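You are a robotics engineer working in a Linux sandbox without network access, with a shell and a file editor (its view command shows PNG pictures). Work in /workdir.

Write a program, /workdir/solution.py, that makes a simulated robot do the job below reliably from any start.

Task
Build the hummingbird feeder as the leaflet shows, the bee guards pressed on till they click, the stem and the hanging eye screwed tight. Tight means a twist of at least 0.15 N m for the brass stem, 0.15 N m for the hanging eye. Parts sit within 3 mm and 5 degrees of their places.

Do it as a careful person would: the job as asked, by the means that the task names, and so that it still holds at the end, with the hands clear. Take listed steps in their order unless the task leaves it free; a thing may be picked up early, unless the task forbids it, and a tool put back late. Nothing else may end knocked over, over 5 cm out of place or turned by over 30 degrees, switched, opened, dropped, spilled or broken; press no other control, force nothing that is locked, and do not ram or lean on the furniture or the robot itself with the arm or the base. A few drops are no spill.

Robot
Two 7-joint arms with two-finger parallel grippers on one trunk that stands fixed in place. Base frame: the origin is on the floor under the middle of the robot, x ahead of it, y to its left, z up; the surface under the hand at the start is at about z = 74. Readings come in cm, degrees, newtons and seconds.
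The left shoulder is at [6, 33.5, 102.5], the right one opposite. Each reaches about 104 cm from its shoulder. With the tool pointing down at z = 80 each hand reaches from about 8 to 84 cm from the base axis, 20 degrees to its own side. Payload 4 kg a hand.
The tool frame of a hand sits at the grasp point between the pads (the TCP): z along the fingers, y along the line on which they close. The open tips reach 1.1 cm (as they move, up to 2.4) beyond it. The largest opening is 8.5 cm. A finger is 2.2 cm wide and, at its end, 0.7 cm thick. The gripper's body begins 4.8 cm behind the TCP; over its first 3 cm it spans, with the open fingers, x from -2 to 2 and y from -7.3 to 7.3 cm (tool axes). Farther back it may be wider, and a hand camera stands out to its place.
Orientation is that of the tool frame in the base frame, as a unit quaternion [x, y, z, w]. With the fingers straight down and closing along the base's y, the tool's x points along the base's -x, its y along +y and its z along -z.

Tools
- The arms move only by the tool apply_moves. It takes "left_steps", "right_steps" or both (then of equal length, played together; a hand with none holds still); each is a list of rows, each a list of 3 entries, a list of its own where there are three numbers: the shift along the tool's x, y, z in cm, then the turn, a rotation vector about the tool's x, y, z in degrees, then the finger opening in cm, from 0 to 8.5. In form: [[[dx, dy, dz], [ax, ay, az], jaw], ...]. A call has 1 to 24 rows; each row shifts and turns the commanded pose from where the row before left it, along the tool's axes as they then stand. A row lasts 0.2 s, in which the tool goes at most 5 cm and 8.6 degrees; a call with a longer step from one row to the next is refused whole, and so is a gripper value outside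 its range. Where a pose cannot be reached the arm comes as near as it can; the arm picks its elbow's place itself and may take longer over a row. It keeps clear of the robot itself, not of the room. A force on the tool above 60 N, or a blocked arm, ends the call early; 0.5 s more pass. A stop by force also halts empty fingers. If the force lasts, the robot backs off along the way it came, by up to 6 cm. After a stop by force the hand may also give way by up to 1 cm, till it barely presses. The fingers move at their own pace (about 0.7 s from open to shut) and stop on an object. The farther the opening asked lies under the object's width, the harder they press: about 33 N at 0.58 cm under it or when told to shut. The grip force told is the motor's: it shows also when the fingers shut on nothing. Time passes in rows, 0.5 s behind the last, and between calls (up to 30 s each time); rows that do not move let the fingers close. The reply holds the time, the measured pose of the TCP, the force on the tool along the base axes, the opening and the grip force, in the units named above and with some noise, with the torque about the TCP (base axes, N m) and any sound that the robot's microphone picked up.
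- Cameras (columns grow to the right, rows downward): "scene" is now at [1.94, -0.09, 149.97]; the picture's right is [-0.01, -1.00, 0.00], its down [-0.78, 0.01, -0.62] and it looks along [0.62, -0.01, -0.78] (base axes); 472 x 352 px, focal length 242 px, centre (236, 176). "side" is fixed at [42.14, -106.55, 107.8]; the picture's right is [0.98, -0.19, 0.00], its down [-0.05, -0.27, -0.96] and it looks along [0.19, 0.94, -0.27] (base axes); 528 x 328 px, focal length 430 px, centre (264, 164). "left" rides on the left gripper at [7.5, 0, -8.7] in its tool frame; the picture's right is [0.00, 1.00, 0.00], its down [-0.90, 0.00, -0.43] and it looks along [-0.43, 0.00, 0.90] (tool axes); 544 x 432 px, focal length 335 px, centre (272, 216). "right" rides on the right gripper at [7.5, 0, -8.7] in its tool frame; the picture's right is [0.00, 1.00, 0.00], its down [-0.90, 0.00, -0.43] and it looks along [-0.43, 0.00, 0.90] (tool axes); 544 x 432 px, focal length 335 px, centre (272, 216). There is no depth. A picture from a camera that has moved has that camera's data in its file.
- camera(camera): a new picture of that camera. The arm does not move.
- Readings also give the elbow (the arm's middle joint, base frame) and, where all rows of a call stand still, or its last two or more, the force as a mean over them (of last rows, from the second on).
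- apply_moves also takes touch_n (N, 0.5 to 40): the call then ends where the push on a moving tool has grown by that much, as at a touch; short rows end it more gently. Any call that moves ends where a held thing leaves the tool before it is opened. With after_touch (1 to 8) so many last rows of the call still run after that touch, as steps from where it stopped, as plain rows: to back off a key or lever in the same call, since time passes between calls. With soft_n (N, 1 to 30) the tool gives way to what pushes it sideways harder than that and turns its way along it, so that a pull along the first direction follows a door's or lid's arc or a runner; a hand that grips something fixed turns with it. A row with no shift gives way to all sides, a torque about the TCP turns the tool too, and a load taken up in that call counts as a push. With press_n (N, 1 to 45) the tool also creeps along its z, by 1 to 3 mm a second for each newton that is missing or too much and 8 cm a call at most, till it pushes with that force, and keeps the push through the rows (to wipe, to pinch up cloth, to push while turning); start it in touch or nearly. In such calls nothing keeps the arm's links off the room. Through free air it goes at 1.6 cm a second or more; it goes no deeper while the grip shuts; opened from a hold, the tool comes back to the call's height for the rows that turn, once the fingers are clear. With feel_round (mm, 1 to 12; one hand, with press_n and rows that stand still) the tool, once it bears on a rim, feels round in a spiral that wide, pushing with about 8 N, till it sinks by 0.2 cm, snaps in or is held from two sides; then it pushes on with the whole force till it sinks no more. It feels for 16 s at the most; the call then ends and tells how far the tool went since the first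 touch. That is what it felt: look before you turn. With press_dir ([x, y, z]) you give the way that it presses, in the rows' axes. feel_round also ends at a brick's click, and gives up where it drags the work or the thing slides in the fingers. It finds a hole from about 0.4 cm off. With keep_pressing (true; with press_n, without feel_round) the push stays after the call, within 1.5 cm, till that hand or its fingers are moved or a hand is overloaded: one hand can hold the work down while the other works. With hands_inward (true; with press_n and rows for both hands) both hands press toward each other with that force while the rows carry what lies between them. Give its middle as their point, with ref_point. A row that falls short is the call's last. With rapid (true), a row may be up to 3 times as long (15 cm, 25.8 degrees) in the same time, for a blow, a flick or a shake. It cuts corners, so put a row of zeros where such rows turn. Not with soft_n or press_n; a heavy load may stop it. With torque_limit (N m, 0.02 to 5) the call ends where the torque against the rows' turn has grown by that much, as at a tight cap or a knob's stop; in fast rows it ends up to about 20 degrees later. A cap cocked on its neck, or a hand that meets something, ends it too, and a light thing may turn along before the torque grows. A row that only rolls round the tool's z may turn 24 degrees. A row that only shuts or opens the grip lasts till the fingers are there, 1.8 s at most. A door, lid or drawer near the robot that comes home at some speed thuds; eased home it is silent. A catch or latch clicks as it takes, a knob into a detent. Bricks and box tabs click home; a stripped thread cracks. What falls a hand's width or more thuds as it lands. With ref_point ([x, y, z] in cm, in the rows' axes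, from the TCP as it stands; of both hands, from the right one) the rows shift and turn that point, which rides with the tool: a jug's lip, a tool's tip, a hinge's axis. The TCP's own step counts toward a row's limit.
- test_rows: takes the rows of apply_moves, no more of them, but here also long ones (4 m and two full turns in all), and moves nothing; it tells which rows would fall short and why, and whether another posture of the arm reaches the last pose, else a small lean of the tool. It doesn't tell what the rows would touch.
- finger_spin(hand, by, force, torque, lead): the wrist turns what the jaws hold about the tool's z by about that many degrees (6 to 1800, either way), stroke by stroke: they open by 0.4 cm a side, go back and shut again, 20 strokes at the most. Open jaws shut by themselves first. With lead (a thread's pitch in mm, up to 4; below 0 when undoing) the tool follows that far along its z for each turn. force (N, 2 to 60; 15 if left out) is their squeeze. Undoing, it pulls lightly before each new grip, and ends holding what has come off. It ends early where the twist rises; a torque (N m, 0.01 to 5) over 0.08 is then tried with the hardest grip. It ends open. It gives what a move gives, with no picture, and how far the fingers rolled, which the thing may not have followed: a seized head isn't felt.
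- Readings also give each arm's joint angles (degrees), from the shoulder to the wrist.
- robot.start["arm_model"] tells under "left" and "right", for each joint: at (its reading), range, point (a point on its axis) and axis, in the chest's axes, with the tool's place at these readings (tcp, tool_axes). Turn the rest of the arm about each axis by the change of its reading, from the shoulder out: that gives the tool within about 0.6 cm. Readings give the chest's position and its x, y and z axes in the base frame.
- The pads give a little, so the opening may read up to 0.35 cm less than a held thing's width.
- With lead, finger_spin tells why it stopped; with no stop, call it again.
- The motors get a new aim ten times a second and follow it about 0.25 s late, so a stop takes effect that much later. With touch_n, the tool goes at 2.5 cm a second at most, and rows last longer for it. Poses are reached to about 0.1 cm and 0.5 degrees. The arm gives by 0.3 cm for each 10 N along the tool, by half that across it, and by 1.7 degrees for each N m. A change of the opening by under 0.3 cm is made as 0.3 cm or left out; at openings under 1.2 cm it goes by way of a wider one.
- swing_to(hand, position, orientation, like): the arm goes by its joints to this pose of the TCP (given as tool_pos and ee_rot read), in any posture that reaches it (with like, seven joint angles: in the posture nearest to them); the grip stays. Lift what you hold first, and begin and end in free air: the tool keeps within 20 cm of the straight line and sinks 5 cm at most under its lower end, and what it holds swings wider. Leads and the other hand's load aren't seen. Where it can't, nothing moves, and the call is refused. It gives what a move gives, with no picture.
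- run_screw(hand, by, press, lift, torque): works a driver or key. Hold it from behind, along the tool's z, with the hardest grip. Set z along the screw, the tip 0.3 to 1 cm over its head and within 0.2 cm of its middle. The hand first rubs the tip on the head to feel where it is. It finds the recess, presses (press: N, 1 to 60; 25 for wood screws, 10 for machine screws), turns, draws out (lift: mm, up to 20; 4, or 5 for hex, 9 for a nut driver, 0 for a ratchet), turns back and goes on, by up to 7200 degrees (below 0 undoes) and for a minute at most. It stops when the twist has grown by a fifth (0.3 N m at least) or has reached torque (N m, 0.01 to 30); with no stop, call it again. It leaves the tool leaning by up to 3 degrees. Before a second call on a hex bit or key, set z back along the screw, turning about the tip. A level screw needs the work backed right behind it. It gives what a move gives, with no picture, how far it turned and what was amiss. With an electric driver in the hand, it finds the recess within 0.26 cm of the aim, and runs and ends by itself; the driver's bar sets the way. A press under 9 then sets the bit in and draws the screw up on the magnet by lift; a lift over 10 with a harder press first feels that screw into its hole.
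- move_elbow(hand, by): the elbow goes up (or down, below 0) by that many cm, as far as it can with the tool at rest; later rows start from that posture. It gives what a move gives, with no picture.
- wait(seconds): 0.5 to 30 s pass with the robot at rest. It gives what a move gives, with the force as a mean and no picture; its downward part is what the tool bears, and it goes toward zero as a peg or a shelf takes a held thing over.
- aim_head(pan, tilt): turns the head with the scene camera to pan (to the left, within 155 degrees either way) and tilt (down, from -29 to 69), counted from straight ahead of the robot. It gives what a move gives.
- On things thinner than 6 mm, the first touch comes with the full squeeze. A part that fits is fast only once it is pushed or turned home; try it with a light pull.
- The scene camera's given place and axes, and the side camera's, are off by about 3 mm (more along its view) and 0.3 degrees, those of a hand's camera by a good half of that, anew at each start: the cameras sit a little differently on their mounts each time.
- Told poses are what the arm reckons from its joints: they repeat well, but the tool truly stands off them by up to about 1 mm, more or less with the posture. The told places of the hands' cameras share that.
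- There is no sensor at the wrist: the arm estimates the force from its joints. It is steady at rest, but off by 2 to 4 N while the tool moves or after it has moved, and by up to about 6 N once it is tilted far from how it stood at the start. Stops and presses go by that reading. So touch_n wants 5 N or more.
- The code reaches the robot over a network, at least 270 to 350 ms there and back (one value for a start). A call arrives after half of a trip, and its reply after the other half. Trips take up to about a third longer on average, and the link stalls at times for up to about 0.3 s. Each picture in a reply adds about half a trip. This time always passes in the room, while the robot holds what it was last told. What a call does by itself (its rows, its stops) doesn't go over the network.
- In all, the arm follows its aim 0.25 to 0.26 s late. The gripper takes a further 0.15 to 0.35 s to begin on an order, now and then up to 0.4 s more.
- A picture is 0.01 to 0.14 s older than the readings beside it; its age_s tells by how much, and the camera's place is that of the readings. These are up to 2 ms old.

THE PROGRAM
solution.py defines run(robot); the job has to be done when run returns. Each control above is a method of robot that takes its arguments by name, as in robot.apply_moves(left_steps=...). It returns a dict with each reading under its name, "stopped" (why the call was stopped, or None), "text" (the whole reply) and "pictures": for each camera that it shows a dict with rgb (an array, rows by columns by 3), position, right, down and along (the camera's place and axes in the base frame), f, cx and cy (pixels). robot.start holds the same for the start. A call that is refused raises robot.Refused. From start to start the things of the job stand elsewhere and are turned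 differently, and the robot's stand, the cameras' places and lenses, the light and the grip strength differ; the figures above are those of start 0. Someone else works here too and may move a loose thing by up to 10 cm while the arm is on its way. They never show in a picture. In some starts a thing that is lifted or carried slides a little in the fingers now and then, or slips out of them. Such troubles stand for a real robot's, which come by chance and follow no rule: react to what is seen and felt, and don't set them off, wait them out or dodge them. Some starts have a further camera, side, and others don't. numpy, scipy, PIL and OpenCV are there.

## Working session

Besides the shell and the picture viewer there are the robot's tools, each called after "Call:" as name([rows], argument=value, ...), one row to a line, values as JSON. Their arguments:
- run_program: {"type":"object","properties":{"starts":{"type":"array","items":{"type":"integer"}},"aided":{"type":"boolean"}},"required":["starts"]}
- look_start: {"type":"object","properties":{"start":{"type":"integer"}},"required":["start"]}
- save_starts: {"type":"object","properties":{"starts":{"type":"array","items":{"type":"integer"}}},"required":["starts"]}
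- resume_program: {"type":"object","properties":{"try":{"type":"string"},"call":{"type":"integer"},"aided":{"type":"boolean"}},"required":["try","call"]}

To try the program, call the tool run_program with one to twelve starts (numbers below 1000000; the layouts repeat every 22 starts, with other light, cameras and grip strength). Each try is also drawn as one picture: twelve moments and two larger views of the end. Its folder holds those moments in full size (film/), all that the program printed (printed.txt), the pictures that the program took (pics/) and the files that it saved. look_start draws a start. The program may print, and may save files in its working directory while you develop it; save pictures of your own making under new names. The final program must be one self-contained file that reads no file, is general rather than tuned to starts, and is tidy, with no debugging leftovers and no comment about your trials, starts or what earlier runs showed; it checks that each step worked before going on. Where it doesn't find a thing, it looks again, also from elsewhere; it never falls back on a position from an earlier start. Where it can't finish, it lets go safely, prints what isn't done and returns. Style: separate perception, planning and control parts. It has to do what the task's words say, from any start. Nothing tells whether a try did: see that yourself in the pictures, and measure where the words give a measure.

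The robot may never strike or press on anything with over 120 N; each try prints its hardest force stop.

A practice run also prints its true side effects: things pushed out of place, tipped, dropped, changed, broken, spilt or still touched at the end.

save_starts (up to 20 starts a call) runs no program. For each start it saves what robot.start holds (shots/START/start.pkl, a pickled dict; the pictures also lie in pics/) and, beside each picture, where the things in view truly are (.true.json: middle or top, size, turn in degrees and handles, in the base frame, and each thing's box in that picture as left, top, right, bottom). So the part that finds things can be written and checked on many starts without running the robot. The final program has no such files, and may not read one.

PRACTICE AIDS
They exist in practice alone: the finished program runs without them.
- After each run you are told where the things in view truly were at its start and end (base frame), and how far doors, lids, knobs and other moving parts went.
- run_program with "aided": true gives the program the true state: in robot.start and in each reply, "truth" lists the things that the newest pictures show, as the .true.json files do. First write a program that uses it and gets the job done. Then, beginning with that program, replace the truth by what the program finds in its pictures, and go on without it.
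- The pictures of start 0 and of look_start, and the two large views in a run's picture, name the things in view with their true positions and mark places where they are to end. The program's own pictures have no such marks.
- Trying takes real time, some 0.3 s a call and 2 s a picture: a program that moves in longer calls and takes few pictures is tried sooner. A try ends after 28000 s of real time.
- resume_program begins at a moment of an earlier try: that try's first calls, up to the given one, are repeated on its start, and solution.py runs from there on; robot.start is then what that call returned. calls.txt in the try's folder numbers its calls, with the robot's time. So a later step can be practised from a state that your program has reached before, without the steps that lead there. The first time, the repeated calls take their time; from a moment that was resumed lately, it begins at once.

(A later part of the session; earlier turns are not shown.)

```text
truly, at the start (base frame, cm): nectar dish middle [73.2, 8.1, 77.2], turned 102.0 degrees; perch ring middle [57.7, 33.7, 74.8], turned -28.0 degrees; feeder cover middle [76.1, -13.4, 75.4], turned -84.0 degrees; flower middle [48.3, -9.8, 74.6], turned 28.0 degrees; flower middle [57.9, 4.6, 74.6], turned -11.0 degrees; flower middle [64.5, -27.5, 74.6], turned -78.0 degrees; flower middle [51.8, -23.9, 74.6], turned -152.0 degrees; flower middle [53.9, -42.9, 74.6], turned 63.0 degrees; ant moat middle [84.2, 46.4, 75.4], turned -71.0 degrees; bee guard middle [54.1, -14.0, 74.8], turned 12.0 degrees; bee guard middle [67.8, -35.5, 74.8], turned 97.0 degrees; bee guard middle [79.0, -42.8, 74.8], turned -122.0 degrees; bee guard middle [70.0, -25.4, 74.8], turned 4.0 degrees; bee guard middle [46.3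, -29.8, 74.8], turned -138.0 degrees; brass stem middle [51.0, 10.2, 75.0], turned 82.0 degrees; hanging eye middle [88.5, 34.0, 74.8], turned -41.0 degrees
truly, at the end (base frame, cm): nectar dish middle [73.2, 8.1, 77.2], turned 102.0 degrees; perch ring middle [57.7, 33.7, 74.8], turned -28.0 degrees; feeder cover middle [76.1, -13.4, 75.4], turned -84.0 degrees; flower middle [48.4, -9.7, 74.6], turned 27.0 degrees; flower middle [57.8, 4.6, 74.6], turned -12.0 degrees; flower middle [64.5, -27.5, 74.6], turned -78.0 degrees; flower middle [51.9, -23.9, 74.6], turned -151.0 degrees; flower middle [53.9, -42.9, 74.6], turned 63.0 degrees; ant moat middle [84.2, 46.4, 75.4], turned -71.0 degrees; bee guard middle [54.1, -13.9, 74.8], turned 12.0 degrees; bee guard middle [67.8, -35.5, 74.8], turned 97.0 degrees; bee guard middle [79.0, -42.8, 74.8], turned -122.0 degrees; bee guard middle [70.0, -25.4, 74.8], turned 4.0 degrees; bee guard middle [46.3, -29.8, 74.8], turned -138.0 degrees; brass stem middle [51.0, 10.2, 75.0], turned 82.0 degrees; hanging eye middle [88.5, 34.0, 74.8], turned -41.0 degrees
 of reach, approached as far as the arm can: row 1 (row 1: joint 6, 7 at its end (1 is at the shoulder); short by 2.0 cm and 0.0 degrees)
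bee guard grip 21.2 BAD
    [ 3.54  4.9  16.33] 0 0.0 178.5 [46.3, -29.8, 74.8]
    [ 3.65  5.15 16.14] 0 0.0 179.7 [46.3, -29.8, 74.8]
    [ 3.73  5.31 16.16] 0 0.0 180.8 [46.3, -29.8, 74.8]
    [ 6.9  -5.85 17.2 ] 0 0.0 183.8 [54.1, -13.9, 74.8]
    [-0.22  4.23 17.09] 0 0.0 186.0 [54.1, -13.9, 74.8]
    [-0.41  4.43 17.02] 0 0.0 187.1 [54.1, -13.9, 74.8]
    [-0.41  4.43 17.02] 0 0.0 189.2 [54.1, -13.9, 74.8]
       goto 194.5 right hand out of reach, approached as far as the arm can: row 3 (row 3: joint 6, 7 at its end (1 is at the shoulder); short by 0.5 cm and 0.0 degrees)
       goto 203.1 right hand out of reach, approached as far as the arm can: row 1 (row 1: joint 6, 7 at its end (1 is at the shoulder); short by 1.9 cm and 2.0 degrees)
       goto 204.9 right hand out of reach, approached as far as the arm can: row 1 (row 1: joint 6, 7 at its end (1 is at the shoulder); short by 2.9 cm and 0.0 degrees)
       goto 206.0 right hand out of reach, approached as far as the arm can: row 1 (row 1: joint 6, 7 at its end (1 is at the shoulder); short by 1.0 cm and 0.0 degrees)
       goto 208.7 right hand out of reach, approached as far as the arm can: row 1 (row 1: joint 6, 7 at its end (1 is at the shoulder); short by 1.3 cm and 0.0 degrees)
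       goto 209.9 right hand out of reach, approached as far as the arm can: row 1 (row 1: joint 6, 7 at its end (1 is at the shoulder); short by 1.8 cm and 0.0 degrees)
       goto 215.5 right hand out of reach, approached as far as the arm can: row 5 (row 5: joint 6, 7 at its end (1 is at the shoulder); short by 1.1 cm and 0.0 degrees)
       goto 216.6 right hand out of reach, approached as far as the arm can: row 1 (row 1: joint 6, 7 at its end (1 is at the shoulder); short by 1.8 cm and 0.0 degrees)
bee guard grip 21.0 BAD
    [-0.91  5.66 16.22] 0 0.0 207.7 [46.3, -29.8, 74.8]
    [-0.11  6.16 15.68] 0 0.0 208.7 [46.3, -29.8, 74.8]
    [ 0.3   6.36 15.63] 0 0.0 209.9 [46.3, -29.8, 74.8]
    [ 6.63 -5.96 17.43] 0 0.0 213.2 [54.1, -13.9, 74.8]
    [ 2.95  4.59 17.17] 0 0.0 215.5 [54.1, -13.9, 74.8]
    [ 2.79  4.91 16.84] 0 0.0 216.6 [54.1, -13.9, 74.8]
    [ 2.8   4.91 16.82] 0 0.0 218.5 [54.1, -13.9, 74.8]
       goto 224.0 right hand out of reach, approached as far as the arm can: row 3 (row 3: joint 6, 7 at its end (1 is at the shoulder); short by 0.5 cm and 1.0 degrees)

start 10: the program ran to its end; ended at 224 s after 136 calls; force stops 0; side effects: none; picture: runs/019_start10/film.png
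truly, at the start (base frame, cm): nectar dish middle [44.4, -8.4, 77.2], turned 5.0 degrees; perch ring middle [56.0, 40.8, 74.8], turned 5.0 degrees; feeder cover middle [69.0, -13.0, 75.4], turned -90.0 degrees; flower middle [86.5, -21.3, 74.6], turned 129.0 degrees; flower middle [45.7, -29.7, 74.6], turned 125.0 degrees; flower middle [43.8, 18.0, 74.6], turned -150.0 degrees; flower middle [62.4, -26.3, 74.6], turned 150.0 degrees; flower middle [37.8, -28.8, 74.6], turned 171.0 degrees; ant moat middle [56.2, 58.9, 75.4], turned 47.0 degrees; bee guard middle [56.3, -24.5, 74.8], turned 70.0 degrees; bee guard middle [91.6, -25.2, 74.8], turned -163.0 degrees; bee guard middle [50.3, -22.6, 74.8], turned 49.0 degrees; bee guard middle [62.7, 0.7, 74.8], turned -160.0 degrees; bee guard middle [78.4, 2.4, 74.8], turned 11.0 degrees; brass stem middle [59.7, 12.7, 75.0], turned -58.0 degrees; hanging eye middle [72.0, 19.1, 74.8], turned -7.0 degrees
truly, at the end (base frame, cm): nectar dish middle [44.4, -8.4, 77.2], turned 5.0 degrees; perch ring middle [56.0, 40.8, 74.8], turned 5.0 degrees; feeder cover middle [69.0, -13.0, 75.4], turned -90.0 degrees; flower middle [86.5, -21.3, 74.6], turned 129.0 degrees; flower middle [45.8, -29.7, 74.6], turned 125.0 degrees; flower middle [43.8, 18.0, 74.6], turned -150.0 degrees; flower middle [62.4, -26.3, 74.6], turned 150.0 degrees; flower middle [37.8, -28.8, 74.6], turned 171.0 degrees; ant moat middle [56.1, 58.9, 75.4], turned 46.0 degrees; bee guard middle [52.2, -28.5, 74.8], turned 66.0 degrees; bee guard middle [91.6, -25.2, 74.8], turned -163.0 degrees; bee guard middle [50.3, -22.6, 74.8], turned 49.0 degrees; bee guard middle [62.8, 0.6, 74.8], turned -161.0 degrees; bee guard middle [78.4, 2.4, 74.8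], turned 11.0 degrees; brass stem middle [59.7, 12.7, 75.0], turned -58.0 degrees; hanging eye middle [72.0, 19.1, 74.8], turned -7.0 degrees
2.09  5.32 14.9 ] 0 0.0 89.7 [45.8, -29.7, 74.6]
    [ 2.38  5.52 15.03] 0 0.0 90.7 [45.8, -29.7, 74.6]
    [ 14.59 -18.21  17.8 ] 0 0.0 93.5 [62.4, -26.3, 74.6]
    [ 6.98 -8.91 17.45] 0 0.0 95.7 [62.4, -26.3, 74.6]
    [ 6.69 -8.36 16.67] 0 0.0 96.7 [62.4, -26.3, 74.6]
    [ 6.62 -8.36 16.7 ] 0 0.0 98.5 [62.4, -26.3, 74.6]
       goto 102.3 right hand out of reach, approached as far as the arm can: row 4 (row 4: joint 6, 7 at its end (1 is at the shoulder); short by 0.4 cm and 0.0 degrees)
ant moat grip 25.1 ok
       goto 145.2 right hand out of reach, approached as far as the arm can: row 1 (row 1: joint 6, 7 at its end (1 is at the shoulder); short by 1.7 cm and 4.0 degrees)
       goto 147.2 right hand out of reach, approached as far as the arm can: row 3 (row 3: joint 6, 7 at its end (1 is at the shoulder); short by 1.1 cm and 0.0 degrees)
       goto 148.6 right hand out of reach, approached as far as the arm can: row 3 (row 3: joint 6, 7 at its end (1 is at the shoulder); short by 0.9 cm and 0.0 degrees)
       goto 151.0 right hand out of reach, approached as far as the arm can: row 1 (row 1: joint 7 at its end (1 is at the shoulder); short by 1.6 cm and 0.0 degrees)
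       goto 152.4 right hand out of reach, approached as far as the arm can: row 3 (row 3: joint 6, 7 at its end (1 is at the shoulder); short by 1.1 cm and 0.0 degrees)
       goto 157.5 right hand out of reach, approached as far as the arm can: row 8 (row 8: joint 6, 7 at its end (1 is at the shoulder); short by 1.2 cm and 0.0 degrees)
       goto 159.5 right hand out of reach, approached as far as the arm can: row 6 (row 6: joint 7 at its end (1 is at the shoulder); short by 2.1 cm and 1.0 degrees)
bee guard grip 19.6 BAD
    [-2.44 -0.7  10.  ] 0 0.0 150.0 [56.3, -24.5, 74.8]
    [-2.28 -0.6   9.3 ] 0 0.0 151.0 [56.3, -24.5, 74.8]
    [-0.89 -0.36 14.21] 0 0.0 152.4 [56.3, -24.5, 74.8]
    [-10.12  -6.45  17.26] 0 0.0 155.0 [62.7, 0.7, 74.8]
    [ 0.8  -0.62 17.17] 0 0.0 157.5 [56.3, -24.5, 74.8]
    [4.59 1.4  6.22] 0 0.0 159.5 [52.8, -27.9, 74.8]
    [5.41 1.62 6.21] 0 0.0 161.2 [52.2, -28.5, 74.8]
       goto 172.5 right hand out of reach, approached as far as the arm can: row 1 (row 1: joint 6, 7 at its end (1 is at the shoulder); short by 0.5 cm and 1.0 degrees)
bee guard grip 25.7 ok
       goto 195.6 right hand out of reach, approached as far as the arm can: row 3 (row 3: joint 6, 7 at its end (1 is at the shoulder); short by 0.6 cm and 0.0 degrees)
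bee guard grip 25.5 ok

start 11: the program ran to its end; ended at 245 s after 131 calls; force stops 0; side effects: none; picture: runs/019_start11/film.png
truly, at the start (base frame, cm): nectar dish middle [52.4, -10.2, 77.2], turned -25.0 degrees; perch ring middle [48.5, 17.9, 74.8], turned -87.0 degrees; feeder cover middle [71.1, -36.9, 75.4], turned 65.0 degrees; flower middle [49.7, -47.0, 74.6], turned 86.0 degrees; flower middle [73.9, -15.3, 74.6], turned 22.0 degrees; flower middle [73.3, -61.3, 74.6], turned 26.0 degrees; flower middle [65.9, -54.7, 74.6], turned 102.0 degrees; flower middle [50.3, -28.2, 74.6], turned 83.0 degrees; ant moat middle [86.2, 27.1, 75.4], turned -60.0 degrees; bee guard middle [56.4, -50.8, 74.8], turned 90.0 degrees; bee guard middle [41.9, -45.5, 74.8], turned -67.0 degrees; bee guard middle [68.9, -22.6, 74.8], turned 18.0 degrees; bee guard middle [51.0, -35.6, 74.8], turned 149.0 degrees; bee guard middle [47.3, -42.2, 74.8], turned -142.0 degrees; brass stem middle [70.0, 32.2, 75.0], turned 57.0 degrees; hanging eye middle [80.7, 9.7, 74.8], turned 90.0 degrees
truly, at the end (base frame, cm): nectar dish middle [52.4, -10.2, 77.2], turned -25.0 degrees; perch ring middle [48.5, 17.9, 74.8], turned -87.0 degrees; feeder cover middle [71.2, -36.8, 75.4], turned 67.0 degrees; flower middle [49.8, -47.0, 74.6], turned 87.0 degrees; flower middle [73.9, -15.3, 74.6], turned 22.0 degrees; flower middle [73.3, -61.3, 74.6], turned 26.0 degrees; flower middle [66.0, -54.7, 74.6], turned 102.0 degrees; flower middle [50.4, -28.1, 74.6], turned 84.0 degrees; ant moat middle [86.2, 27.1, 75.4], turned -60.0 degrees; bee guard middle [47.5, -57.8, 74.8], turned -173.0 degrees; bee guard middle [41.9, -45.5, 74.8], turned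 -67.0 degrees; bee guard middle [69.0, -22.6, 74.8], turned 18.0 degrees; bee guard middle [51.0, -35.6, 74.8], turned 149.0 degrees; bee guard middle [47.3, -42.2, 74.8], turned -142.0 degrees; brass stem middle [70.0, 32.2, 75.0], turned 57.0 degrees; hanging eye middle [80.7, 9.7, 74.8], turned 90.0 degrees
feeder cover grip 42.8 BAD
    [-0.03 -0.13  1.95] 0 2.4 12.7 [71.3, -36.9, 75.5]
    [-0.02 -0.06  2.01] 0 2.4 13.9 [71.2, -36.9, 79.5]
    [ 0.02 -0.03  1.99] 0 2.4 15.8 [71.1, -36.9, 90.0]
    [-0.05 -0.05  2.01] 0 2.4 19.8 [52.1, -4.9, 90.0]
    [-0.03 -0.07  2.46] 0 2.4 23.7 [71.2, -36.9, 89.6]
    [-0.01 -0.1   2.47] 0 2.4 25.8 [71.3, -36.9, 77.0]
    [-0.   -0.03  2.44] 0 2.4 27.6 [71.2, -36.9, 77.0]
       goto 30.3 stopped in row 5 (right hand): the force on the tool changed by as much as was asked; the commanded pose now lies on the row's line, as far along as the tool got
flower grip 43.2 ok
flower grip 42.8 ok
flower grip 42.6 ok
       goto 121.9 stopped in row 5 (right hand): the force on the tool changed by as much as was asked; the commanded pose now lies on the row's line, as far along as the tool got
       goto 140.8 heard: thud | stopped in row 5 (right hand): the held thing left the tool; the commanded pose is now the measured one
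bee guard grip 33.2 BAD
    [-0.05 -0.13  2.13] 1 1.59 136.2 [56.5, -50.8, 74.8]
    [-0.02 -0.08  2.08] 1 1.59 137.4 [56.5, -50.8, 78.9]
    [ 0.03 -0.05  2.12] 1 1.59 139.3 [56.4, -50.9, 89.9]
    [-4.93  4.47 17.22] 0 0.0 140.8 [51.0, -35.6, 74.8]
    [-4.88  4.48 17.2 ] 0 0.0 142.7 [51.0, -35.6, 74.8]
bee guard grip 42.6 ok
bee guard grip 43.0 ok
bee guard grip 43.0 ok

start 12: the program ran to its end; ended at 236 s after 152 calls; force stops 0; side effects: none; picture: runs/019_start12/film.png
truly, at the start (base frame, cm): nectar dish middle [70.1, -0.1, 77.2], turned 178.0 degrees; perch ring middle [56.7, 27.3, 74.8], turned -97.0 degrees; feeder cover middle [68.6, -24.7, 75.4], turned 177.0 degrees; flower middle [34.5, -17.6, 74.6], turned 94.0 degrees; flower middle [45.0, -50.1, 74.6], turned 6.0 degrees; flower middle [55.2, -35.7, 74.6], turned 148.0 degrees; flower middle [45.4, 0.1, 74.6], turned -125.0 degrees; flower middle [60.8, -42.0, 74.6], turned 18.0 degrees; ant moat middle [85.5, 44.5, 75.4], turned 10.0 degrees; bee guard middle [57.1, -10.9, 74.8], turned -20.0 degrees; bee guard middle [37.9, -24.3, 74.8], turned -34.0 degrees; bee guard middle [88.2, -29.2, 74.8], turned 95.0 degrees; bee guard middle [70.1, -37.4, 74.8], turned 121.0 degrees; bee guard middle [57.7, -48.5, 74.8], turned 133.0 degrees; brass stem middle [44.2, 43.5, 75.0], turned -12.0 degrees; hanging eye middle [73.1, 35.8, 74.8], turned -136.0 degrees
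truly, at the end (base frame, cm): nectar dish middle [70.1, -0.1, 77.2], turned 178.0 degrees; perch ring middle [56.7, 27.3, 74.8], turned -97.0 degrees; feeder cover middle [68.6, -24.7, 75.4], turned 177.0 degrees; flower middle [34.5, -17.6, 74.6], turned 94.0 degrees; flower middle [45.0, -50.1, 74.6], turned 6.0 degrees; flower middle [55.2, -35.7, 74.6], turned 148.0 degrees; flower middle [45.4, 0.0, 74.6], turned -125.0 degrees; flower middle [60.8, -42.0, 74.6], turned 18.0 degrees; ant moat middle [85.5, 44.5, 75.4], turned 10.0 degrees; bee guard middle [57.1, -10.9, 74.8], turned -20.0 degrees; bee guard middle [37.9, -24.3, 74.8], turned -34.0 degrees; bee guard middle [88.2, -29.2, 74.8], turned 95.0 degrees; bee guard middle [70.1, -37.4, 74.8], turned 121.0 degrees; bee guard middle [57.7, -48.5, 74.8], turned 133.0 degrees; brass stem middle [44.2, 43.5, 75.0], turned -12.0 degrees; hanging eye middle [73.1, 35.8, 74.8], turned -136.0 degrees
approached as far as the arm can: row 1 (row 1: joint 6, 7 at its end (1 is at the shoulder); short by 2.0 cm and 0.0 degrees)
bee guard grip 23.1 BAD
    [ 1.65 15.23 16.54] 0 0.0 184.0 [37.9, -24.3, 74.8]
    [ 1.86 15.32 16.33] 0 0.0 185.1 [37.9, -24.3, 74.8]
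    [ 1.82 15.5  16.39] 0 0.0 186.1 [37.9, -24.3, 74.8]
    [ 2.87 -7.09 17.18] 0 0.0 189.4 [57.1, -10.9, 74.8]
    [-3.95  3.39 17.14] 0 0.0 191.7 [57.1, -10.9, 74.8]
    [-4.12  3.66 17.11] 0 0.0 192.8 [57.1, -10.9, 74.8]
    [-4.11  3.65 17.11] 0 0.0 194.7 [57.1, -10.9, 74.8]
       goto 199.8 right hand out of reach, approached as far as the arm can: row 3 (row 3: joint 6, 7 at its end (1 is at the shoulder); short by 0.5 cm and 0.0 degrees)
       goto 209.2 right hand out of reach, approached as far as the arm can: row 1 (row 1: joint 6, 7 at its end (1 is at the shoulder); short by 2.7 cm and 5.0 degrees)
       goto 211.6 right hand out of reach, approached as far as the arm can: row 1 (row 1: joint 6, 7 at its end (1 is at the shoulder); short by 3.1 cm and 0.0 degrees)
       goto 212.7 right hand out of reach, approached as far as the arm can: row 1 (row 1: joint 6, 7 at its end (1 is at the shoulder); short by 1.6 cm and 0.0 degrees)
       goto 215.3 right hand out of reach, approached as far as the arm can: row 1 (row 1: joint 6, 7 at its end (1 is at the shoulder); short by 2.1 cm and 0.0 degrees)
       goto 216.4 right hand out of reach, approached as far as the arm can: row 1 (row 1: joint 6, 7 at its end (1 is at the shoulder); short by 2.1 cm and 0.0 degrees)
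       goto 222.8 right hand out of reach, approached as far as the arm can: row 10 (row 10: joint 6, 7 at its end (1 is at the shoulder); short by 1.2 cm and 1.0 degrees)
       goto 223.9 right hand out of reach, approached as far as the arm can: row 1 (row 1: joint 6, 7 at its end (1 is at the shoulder); short by 1.9 cm and 0.0 degrees)
bee guard grip 22.1 BAD
    [  6.58 -13.93  16.64] 0 0.0 214.2 [57.7, -48.5, 74.8]
    [  6.36 -13.9   16.44] 0 0.0 215.3 [57.7, -48.5, 74.8]
    [  6.32 -13.76  16.47] 0 0.0 216.4 [57.7, -48.5, 74.8]
    [ 2.57 -6.97 17.26] 0 0.0 219.8 [57.1, -10.9, 74.8]
    [ 5.26 16.65 17.09] 0 0.0 222.8 [37.9, -24.3, 74.8]
    [ 4.97 16.98 16.53] 0 0.0 223.9 [37.9, -24.3, 74.8]
    [ 4.97 16.98 16.54] 0 0.0 225.8 [37.9, -24.3, 74.8]
       goto 231.1 right hand out of reach, approached as far as the arm can: row 3 (row 3: joint 6, 7 at its end (1 is at the shoulder); short by 0.4 cm and 1.0 degrees)
```

```bash
cd /workdir; ls; ls tmp; ls runs | tail -40; cat tmp/devlib.py; cat tmp/kin.py
```

```text
pics
runs
shots
solution.py
start0
tmp
devlib.py
k.py
kin.py
lay.py
m.png
m2.png
m3.png
mont.py
r1.py
r2.py
rect.py
scenes0.png
scenes1.png
showshots.py
sum.py
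003_start0
004_start0
005_start0
006_start0
007_start0
008_start0
009_start0
010_start0
011_start0
012_start0
013_start0
014_start0
015_start0
016_start0
017_start0
018_start0
019_start1
019_start10
019_start11
019_start12
019_start2
019_start3
019_start4
019_start5
019_start6
019_start7
019_start8
019_start9
import numpy as np, pickle, time, json
from scipy.spatial.transform import Rotation as Rot
np.set_printoptions(suppress=True,precision=2,linewidth=200)
D=Rot.from_quat([0,1,0,0])
def RZ(a): return Rot.from_euler('z',a,degrees=True)
def RY(a): return Rot.from_euler('y',a,degrees=True)
def down(yaw,lean=0): return RZ(yaw)*RY(-lean)*D
A=lambda *v: np.array(v,float)
class Dev:
    def __init__(s, robot):
        s.robot=robot; s.state=dict(robot.start); s.n=0; s.shots=[]; s.cmd={}; s.jaw={}
        for h in('left','right'):
            s.sync(h); s.jaw[h]=0 if s.state[h+'_grip_force']>5 else min(8.5,s.state[h+'_width'])
    def sync(s,h): s.cmd[h]=s.pose(h)
    def pose(s,h):
        return np.array(s.state[h+'_tool_pos'],float), Rot.from_quat(s.state[h+'_ee_rot'])
    def call(s,name,**k):
        r=getattr(s.robot,name)(**k); s.n+=1
        s.state.update(r)
        return r
    def extra(s,r):
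        return ' | '.join(l for l in r['text'].split('\n') if not l.startswith(('left_','right_','chest','head pan','time')) and 'joints allow' not in l)
    def rep(s,h,r,tag):
        p,R=s.pose(h); c,C=s.cmd[h]
        print(s.n,r['time'],tag,h[0],p,'err',p-c,np.degrees((C.inv()*R).as_rotvec()).round(1),'F',r[h+'_wrist_force'],r[h+'_moment'],'w',r[h+'_width'],r[h+'_grip_force'],'q',np.round(r[h+'_joint angles']).astype(int),s.extra(r))
    def goto(s,h,p=None,R=None,jaw=None,step=4,turn=8,tag='goto',still=0,long=False,**k):
        p0,R0=s.cmd[h]
        p=p0 if p is None else np.array(p,float); R=R0 if R is None else R
        if jaw is not None: s.jaw[h]=jaw
        rv=(R0.inv()*R).as_rotvec()
        if long: rv=rv*(1-2*np.pi/np.linalg.norm(rv))
        n=int(max(1,np.ceil(np.linalg.norm(p-p0)/step), np.ceil(np.degrees(np.linalg.norm(rv))/turn)))
        rows=[]
        for i in range(n):
            Ri=R0*Rot.from_rotvec(rv*i/n)
            rows.append([Ri.inv().apply((p-p0)/n).tolist(), np.degrees(rv/n).tolist(), s.jaw[h]])
        rows+=[[[0,0,0],[0,0,0],s.jaw[h]]]*still
        for i in range(0,len(rows),24):
            r=s.call('apply_moves',**{h+'_steps':rows[i:i+24]},**k)
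            if r['stopped']: break
        s.cmd[h]=(p,R)
        s.rep(h,r,tag)
        m,M=s.pose(h)
        if r['stopped'] or 'press_n' in k or 'soft_n' in k or np.linalg.norm(m-p)>0.6:
            if r['stopped'] and np.linalg.norm(p-p0)>0.01 and 'press_n' not in k and np.linalg.norm(rv)<0.01:
                u=(p-p0)/np.linalg.norm(p-p0); s.cmd[h]=(p0+u*((m-p0)@u),R)
            else: s.sync(h)
        return r
    def by(s,h,d,**k): return s.goto(h,s.cmd[h][0]+np.array(d,float),**k)
    def grip(s,h,j): return s.goto(h,jaw=j,tag='grip')
    def rows(s,h,rows,tag='rows',**k):
        r=s.call('apply_moves',**{h+'_steps':rows},**k); s.rep(h,r,tag); s.sync(h); return r
    def tool(s,h,name,**k):
        r=s.call(name,hand=h,**k); s.rep(h,r,name); s.sync(h); return r
    def shot(s,c,tag):
        r=s.call('camera',camera=c)
        p=r['pictures'][c]
        s.shots.append(dict(tag=tag,cam=c,pic=p,truth=r.get('truth'),state={k:v for k,v in s.state.items() if k not in('pictures','truth')}))
        print(s.n,'shot',len(s.shots)-1,tag)
        return r
    def truth(s,*names):
        out=[t for t in s.state['truth'] if any(n in t['name'] for n in names)]
        print('    truth',[(t['name'],t['centre'],t['yaw'],t['tilt']) for t in out]); return out
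    def save(s): pickle.dump(s.shots,open('shots.pkl','wb'))
    def look(s,h,target,dist,az,el,tag):
        R=down(az,64.5-el)
        al=R.apply([-0.43,0,0.903])
        s.goto(h,np.array(target)-al*dist-R.apply([7.46,0,-8.77]),R)
        return s.shot(h,tag)
    def up(s,h,z=92,**k):
        p=s.cmd[h][0].copy(); p[2]=z; return s.goto(h,p,**k)
def run(robot):
    d=Dev(robot)
    try: main(d)
    finally: d.save()
LIM=np.array([[-175,175],[-126,126],[-175,175],[2,145],[-175,175],[-117,117],[-175,175]],float)
SGN={'left':np.array([-1,1,1,1,1,1,1.]),'right':np.array([1,1,-1,1,-1,1,-1.])}
SH={'left':A(6,33.3,102.48),'right':A(6,-33.3,102.48)}
def zyz(M):
    return np.degrees(np.stack([np.arctan2(M[...,1,2],M[...,0,2]),np.arccos(np.clip(M[...,2,2],-1,1)),np.arctan2(M[...,2,1],-M[...,2,0])],-1))
def postures(h,p,R,sw=np.arange(-90,91,5.),flip=False):
    M=R.as_matrix(); W=p-30.95*M[:,2]; v=W-SH[h]; L=np.linalg.norm(v); v/=L
    a,b=42.08,31.43
    if L>=a+b: return None
    al=(a*a-b*b+L*L)/(2*L); r=np.sqrt(a*a-al*al)
    up=A(0,0,1)-v*v[2]; up/=np.linalg.norm(up); out=np.cross(up,v)*(1 if h=='left' else -1)
    t=np.radians(sw)[:,None]
    u=(al*v+r*(np.cos(t)*up+np.sin(t)*out))/a; f=(L*v-a*u)/b
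    y=np.cross(u,f); y/=np.linalg.norm(y,axis=1,keepdims=True)
    F3=np.stack([np.cross(y,u),y,u],-1); F4=np.stack([np.cross(y,f),y,f],-1)
    w=zyz(np.swapaxes(F4,1,2)@(M*[-1,-1,1]))
    if flip: w=w*[1,-1,1]+[180,0,180]
    q=np.hstack([zyz(F3),np.degrees(np.arccos((u*f).sum(1)))[:,None],w])*SGN[h]
    return (q+180)%360-180
def best(h,poses,pref=30):
    sw=np.arange(-30,91,5.); out=[]
    for flip in(False,True):
        Q=[postures(h,p,R,sw,flip) for p,R in poses]
        if any(q is None for q in Q): return None
        Q=np.array(Q); m=np.minimum(Q-LIM[:,0],LIM[:,1]-Q).min(2); m=np.minimum(m,abs(Q[...,5])).min(0)
        sc=np.minimum(m,25)-0.15*abs(sw-pref)-(5 if flip else 0); i=sc.argmax(); out.append((sc[i],m[i],sw[i],Q[0,i]))
    return max(out,key=lambda o:o[0])
def swing(d,h,p,R,then=()):
    b=best(h,[(np.array(p,float),R)]+list(then)); print('   best',b)
    r=d.call('swing_to',hand=h,position=[float(x) for x in p],orientation=R.as_quat().tolist(),like=b[3].tolist())
    d.cmd[h]=(np.array(p,float),R); d.rep(h,r,'swing'); return r
Z=[[0,0,0],[0,0,0]]
def arc(d,h,c,ang,n,still=0,**k):
    """turn tool about vertical through c by ang (deg, + = clockwise from above)"""
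    p,R=d.cmd[h]; rows=[]; Q=RZ(-ang/n)
    for i in range(n):
        p2=c+Q.apply(p-c); R2=Q*R
        rows.append([R.inv().apply(p2-p).tolist(),np.degrees((R.inv()*R2).as_rotvec()).tolist(),d.jaw[h]]); p,R=p2,R2
    r=d.call('apply_moves',**{h+'_steps':rows+[Z+[d.jaw[h]]]*still},**k); d.cmd[h]=(p,R); d.rep(h,r,'arc')
    if r['stopped']: d.sync(h)
    return r
def near(d,name,p):
    return min([t for t in d.state['truth'] if name in t['name']],key=lambda t:np.linalg.norm(np.array(t['centre'][:2])-p[:2]))
def port(d,k):
    t=near(d,'cover',A(0,0)); a=np.radians(t['yaw']-90+72*k); return A(*t['centre'][:2],0)+5.1*A(np.cos(a),np.sin(a),0), np.degrees(a)
```

View /workdir/start0/pics/000_scene.png

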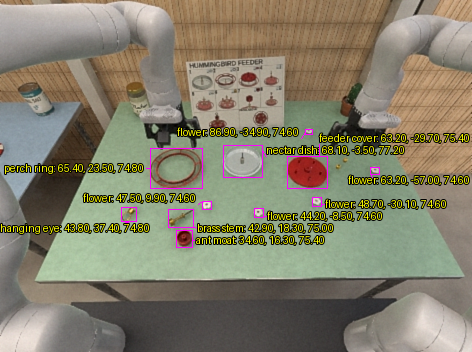

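```bash
cd /workdir; cat tmp/showshots.py; cat tmp/lay.py; python3 - <<'E'
import pickle
for r in ['004','005','006','007','011','013','014','015','016','017','018']:
    S=pickle.load(open(f'runs/{r}_start0/shots.pkl','rb'))
    print(r,[(i,s['tag'],s['cam'][0]) for i,s in enumerate(S)])
E
grep -h MOVED runs/019*/printed.txt | head
```

```text
import sys,pickle
from PIL import Image, ImageDraw
import argparse
a=argparse.ArgumentParser(); a.add_argument('pkl'); a.add_argument('idx',nargs='*',type=int); a.add_argument('-o',default='tmp/m.png'); a.add_argument('-c',type=int,default=2); a.add_argument('-s',type=float,default=1); a.add_argument('-r',action='store_true'); a.add_argument('--crop',type=int,nargs=4)
x=a.parse_args()
S=pickle.load(open(x.pkl,'rb'))
ims=[]
for i in (x.idx or range(len(S))):
    im=Image.fromarray(S[i]['pic']['rgb'])
    if x.crop: im=im.crop(x.crop)
    if x.r: im=im.rotate(180)
    im=im.resize((int(im.width*x.s),int(im.height*x.s)),Image.BICUBIC)
    ImageDraw.Draw(im).text((3,3),f"{i} {S[i]['tag']}",fill=(255,255,0))
    ims.append(im)
w=max(i.width for i in ims);h=max(i.height for i in ims); cols=x.c
W=Image.new('RGB',(w*cols,h*((len(ims)+cols-1)//cols)))
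for k,i in enumerate(ims): W.paste(i,((k%cols)*w,(k//cols)*h))
W.save(x.o)
import json,glob,numpy as np,pickle
def things(s):
    T={}
    for f in glob.glob(f'shots/{s}/pics/*.true.json'):
        for t in json.load(open(f))['things']: T[(t['name'],tuple(t['centre']))]=t
    return list(T.values())
if __name__=='__main__':
  for s in range(24):
    T=things(s); out=[]
    def dist(t,h=None):
        c=np.array(t['centre'][:2]); return min(np.linalg.norm(c-[6,33.3]),np.linalg.norm(c-[6,-33.3]))
    for n in ['dish','ring','cover','moat','stem','eye']:
        for t in T:
            if n in t['name']:
                c=np.array(t['centre'][:2]); az=np.degrees(np.arctan2(c[1]-33.3,c[0]-6))
                e=''
                if n=='stem': e='/%d'%((t['yaw']-az+180)%360-180)
                if n=='eye': e='/%d'%((t['yaw']-90-az+180)%360-180)
                out.append(f"{n} {dist(t):.0f}{e}")
    fl=sorted(round(dist(t)) for t in T if 'flower' in t['name']); g=sorted(round(dist(t)) for t in T if 'guard' in t['name'])
    print(s,' '.join(out),fl,g, [t['centre'][:2] for t in T if 'dish' in t['name']])
004 [(0, 'cover top', 'r'), (1, 'cover 45', 'r'), (2, 'cover side', 'r'), (3, 'flower top', 'r'), (4, 'flower 50', 'r'), (5, 'flower side', 'r'), (6, 'guard top', 'r'), (7, 'guard 50', 'r'), (8, 'guard side', 'r'), (9, 'dish top', 'r'), (10, 'dish 45', 'r'), (11, 'dish side', 'r'), (12, 'dish side2', 'r'), (13, 'ring top', 'l'), (14, 'ring 45', 'l'), (15, 'ring side', 'l'), (16, 'ring close', 'l'), (17, 'stem top', 'l'), (18, 'stem end', 'l'), (19, 'stem side', 'l'), (20, 'stem nutend', 'l'), (21, 'moat top', 'l'), (22, 'moat 55', 'l'), (23, 'moat side', 'l'), (24, 'eye top', 'l'), (25, 'eye a', 'l'), (26, 'eye b', 'l')]
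005 [(0, 'gripper side', 'l'), (1, 'gripper 8.5', 'l'), (2, 'own 8.5', 'r'), (3, 'gripper 6', 'l'), (4, 'own 6', 'r'), (5, 'gripper 4', 'l'), (6, 'own 4', 'r'), (7, 'gripper 3', 'l'), (8, 'own 3', 'r'), (9, 'gripper 2', 'l'), (10, 'own 2', 'r'), (11, 'gripper 1.2', 'l'), (12, 'own 1.2', 'r'), (13, 'gripper 0', 'l'), (14, 'own 0', 'r'), (15, 'gripper side shut', 'l'), (16, 'post', 'r'), (17, 'moved', 's')]
006 [(0, 'dish', 'r'), (1, 'ring pre', 'l'), (2, 'ring held', 'l'), (3, 'ring lifted', 'l'), (4, 'ring over', 'r'), (5, 'ring over', 'r'), (6, 'ring over', 'l'), (7, 'ring down', 'r'), (8, 'ring done', 'r'), (9, 'cover pre', 'r'), (10, 'cover held', 'r'), (11, 'cover over', 'l'), (12, 'cover down', 'l'), (13, 'cover down', 'r'), (14, 'cover done', 'r'), (15, 'cover done', 'l'), (16, 'stem pre', 'l'), (17, 'stem held', 'l'), (18, 'stem up', 'l'), (19, 'stem up', 's')]
007 [(0, 'stem pre', 'l'), (1, 'stem held', 'l'), (2, 'stem up', 'l'), (3, 'stem up', 's'), (4, 'stem standing', 'l'), (5, 'stem top held', 'l'), (6, 'stem over', 'l'), (7, 'stem over', 'r'), (8, 'stem over', 'r'), (9, 'stem on', 'r'), (10, 'stem turned', 'r'), (11, 'spun', 'r'), (12, 'spun', 'r'), (13, 'spun', 'r')]
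011 [(0, 'pre', 'r'), (1, 'nut', 'r'), (2, 'nut', 'l'), (3, 'tight', 'r'), (4, 'done', 's')]
013 [(0, 'nut', 'r'), (1, 'nut', 'l'), (2, 'tight', 'r')]
014 [(0, 'pre', 'r'), (1, 'at', 'r'), (2, 'held', 'r'), (3, 'over', 'r'), (4, 'over', 'r'), (5, 'on', 'r'), (6, 'done', 'r')]
015 [(0, 'pre', 'r'), (1, 'at', 'r'), (2, 'held', 'r'), (3, 'over', 'r'), (4, 'on', 'r'), (5, 'done', 'r'), (6, 'pre', 'l'), (7, 'held', 'l'), (8, 'over', 'l'), (9, 'over', 'l'), (10, 'on', 'l'), (11, 'done', 'l')]
016 [(0, 'on', 'r'), (1, 'done', 'r'), (2, 'pre', 'l'), (3, 'at', 'l'), (4, 'held', 'l')]
017 [(0, 'up', 'l'), (1, 'up', 's'), (2, 'down', 'l'), (3, 'standing', 'l'), (4, 'at', 'l'), (5, 'held', 'l'), (6, 'over', 'l'), (7, 'on', 'l'), (8, 'back', 'l'), (9, 'back', 'l'), (10, 'back', 'l'), (11, 'back', 'l'), (12, 'back', 'l'), (13, 'back', 'l'), (14, 'back', 'l'), (15, 'back', 'l'), (16, 'back', 'l'), (17, 'back', 'l'), (18, 'back', 'l'), (19, 'back', 'l')]
018 [(0, 'flat', 'l'), (1, 'seated', 'l'), (2, 'tight', 'l')]
```

```bash
cd /workdir; python3 - <<'E'
import pickle, numpy as np, cv2
ims=[]
for s in [0,3,5,8,13,17]:
    st=pickle.load(open(f'shots/{s}/start.pkl','rb'))
    ims.append(st['pictures']['left']['rgb'] if s%2 else st['pictures']['right']['rgb'])
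M=np.vstack([np.hstack(ims[:3]),np.hstack(ims[3:])])
cv2.imwrite('tmp/m.png',M[...,::-1])
print(st.keys()); print({k:(v if k!='rgb' else v.shape) for k,v in st['pictures']['left'].items()})
print(st['text'])
E
```

```text
dict_keys(['stopped', 'text', 'time', 'left_tool_pos', 'left_ee_rot', 'left_wrist_force', 'left_moment', 'left_width', 'left_grip_force', 'left_joint angles', 'left_elbow', 'right_tool_pos', 'right_ee_rot', 'right_wrist_force', 'right_moment', 'right_width', 'right_grip_force', 'right_joint angles', 'right_elbow', 'chest position', 'chest axes', 'head pan, tilt', 'pictures', 'arm_model'])
{'position': array([ 41.9 ,  22.65, 110.99]), 'right': array([-3.0e-04,  1.0e+00, -1.1e-03]), 'down': array([9.026e-01, 8.000e-04, 4.304e-01]), 'along': array([ 4.304e-01, -8.000e-04, -9.026e-01]), 'f': 334.6, 'cx': 272.0, 'cy': 216.0, 'age_s': 0.043, 'rgb': (432, 544, 3)}
time: 0.0
left_tool_pos: [49.42, 22.64, 102.23]
left_ee_rot: [0.0, 1.0, -0.001, 0.0]
left_wrist_force: [0.0, 0.0, 0.0]
left_moment: [0.0, 0.0, 0.0]
left_width: 8.52
left_grip_force: 0.1
left_joint angles: [-27.0, 36.9, -71.4, 84.7, 35.0, 83.3, 135.1]
left_elbow: [27.71, 45.09, 136.51]
right_tool_pos: [49.82, -21.7, 100.29]
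right_ee_rot: [0.0, 1.0, 0.0, 0.0]
right_wrist_force: [0.0, 0.0, 0.0]
right_moment: [0.0, 0.0, 0.0]
right_width: 8.52
right_grip_force: 0.1
right_joint angles: [-19.8, 31.9, -55.8, 86.2, 26.8, 76.2, 141.6]
right_elbow: [26.19, -41.19, 138.51]
chest position: [-0.01, -0.0, 102.48]
chest axes: [[1.0, -0.0002, 0.0], [0.0002, 1.0, 0.0], [0.0, 0.0, 1.0]]
head pan, tilt: [6.5, 50.9]
```

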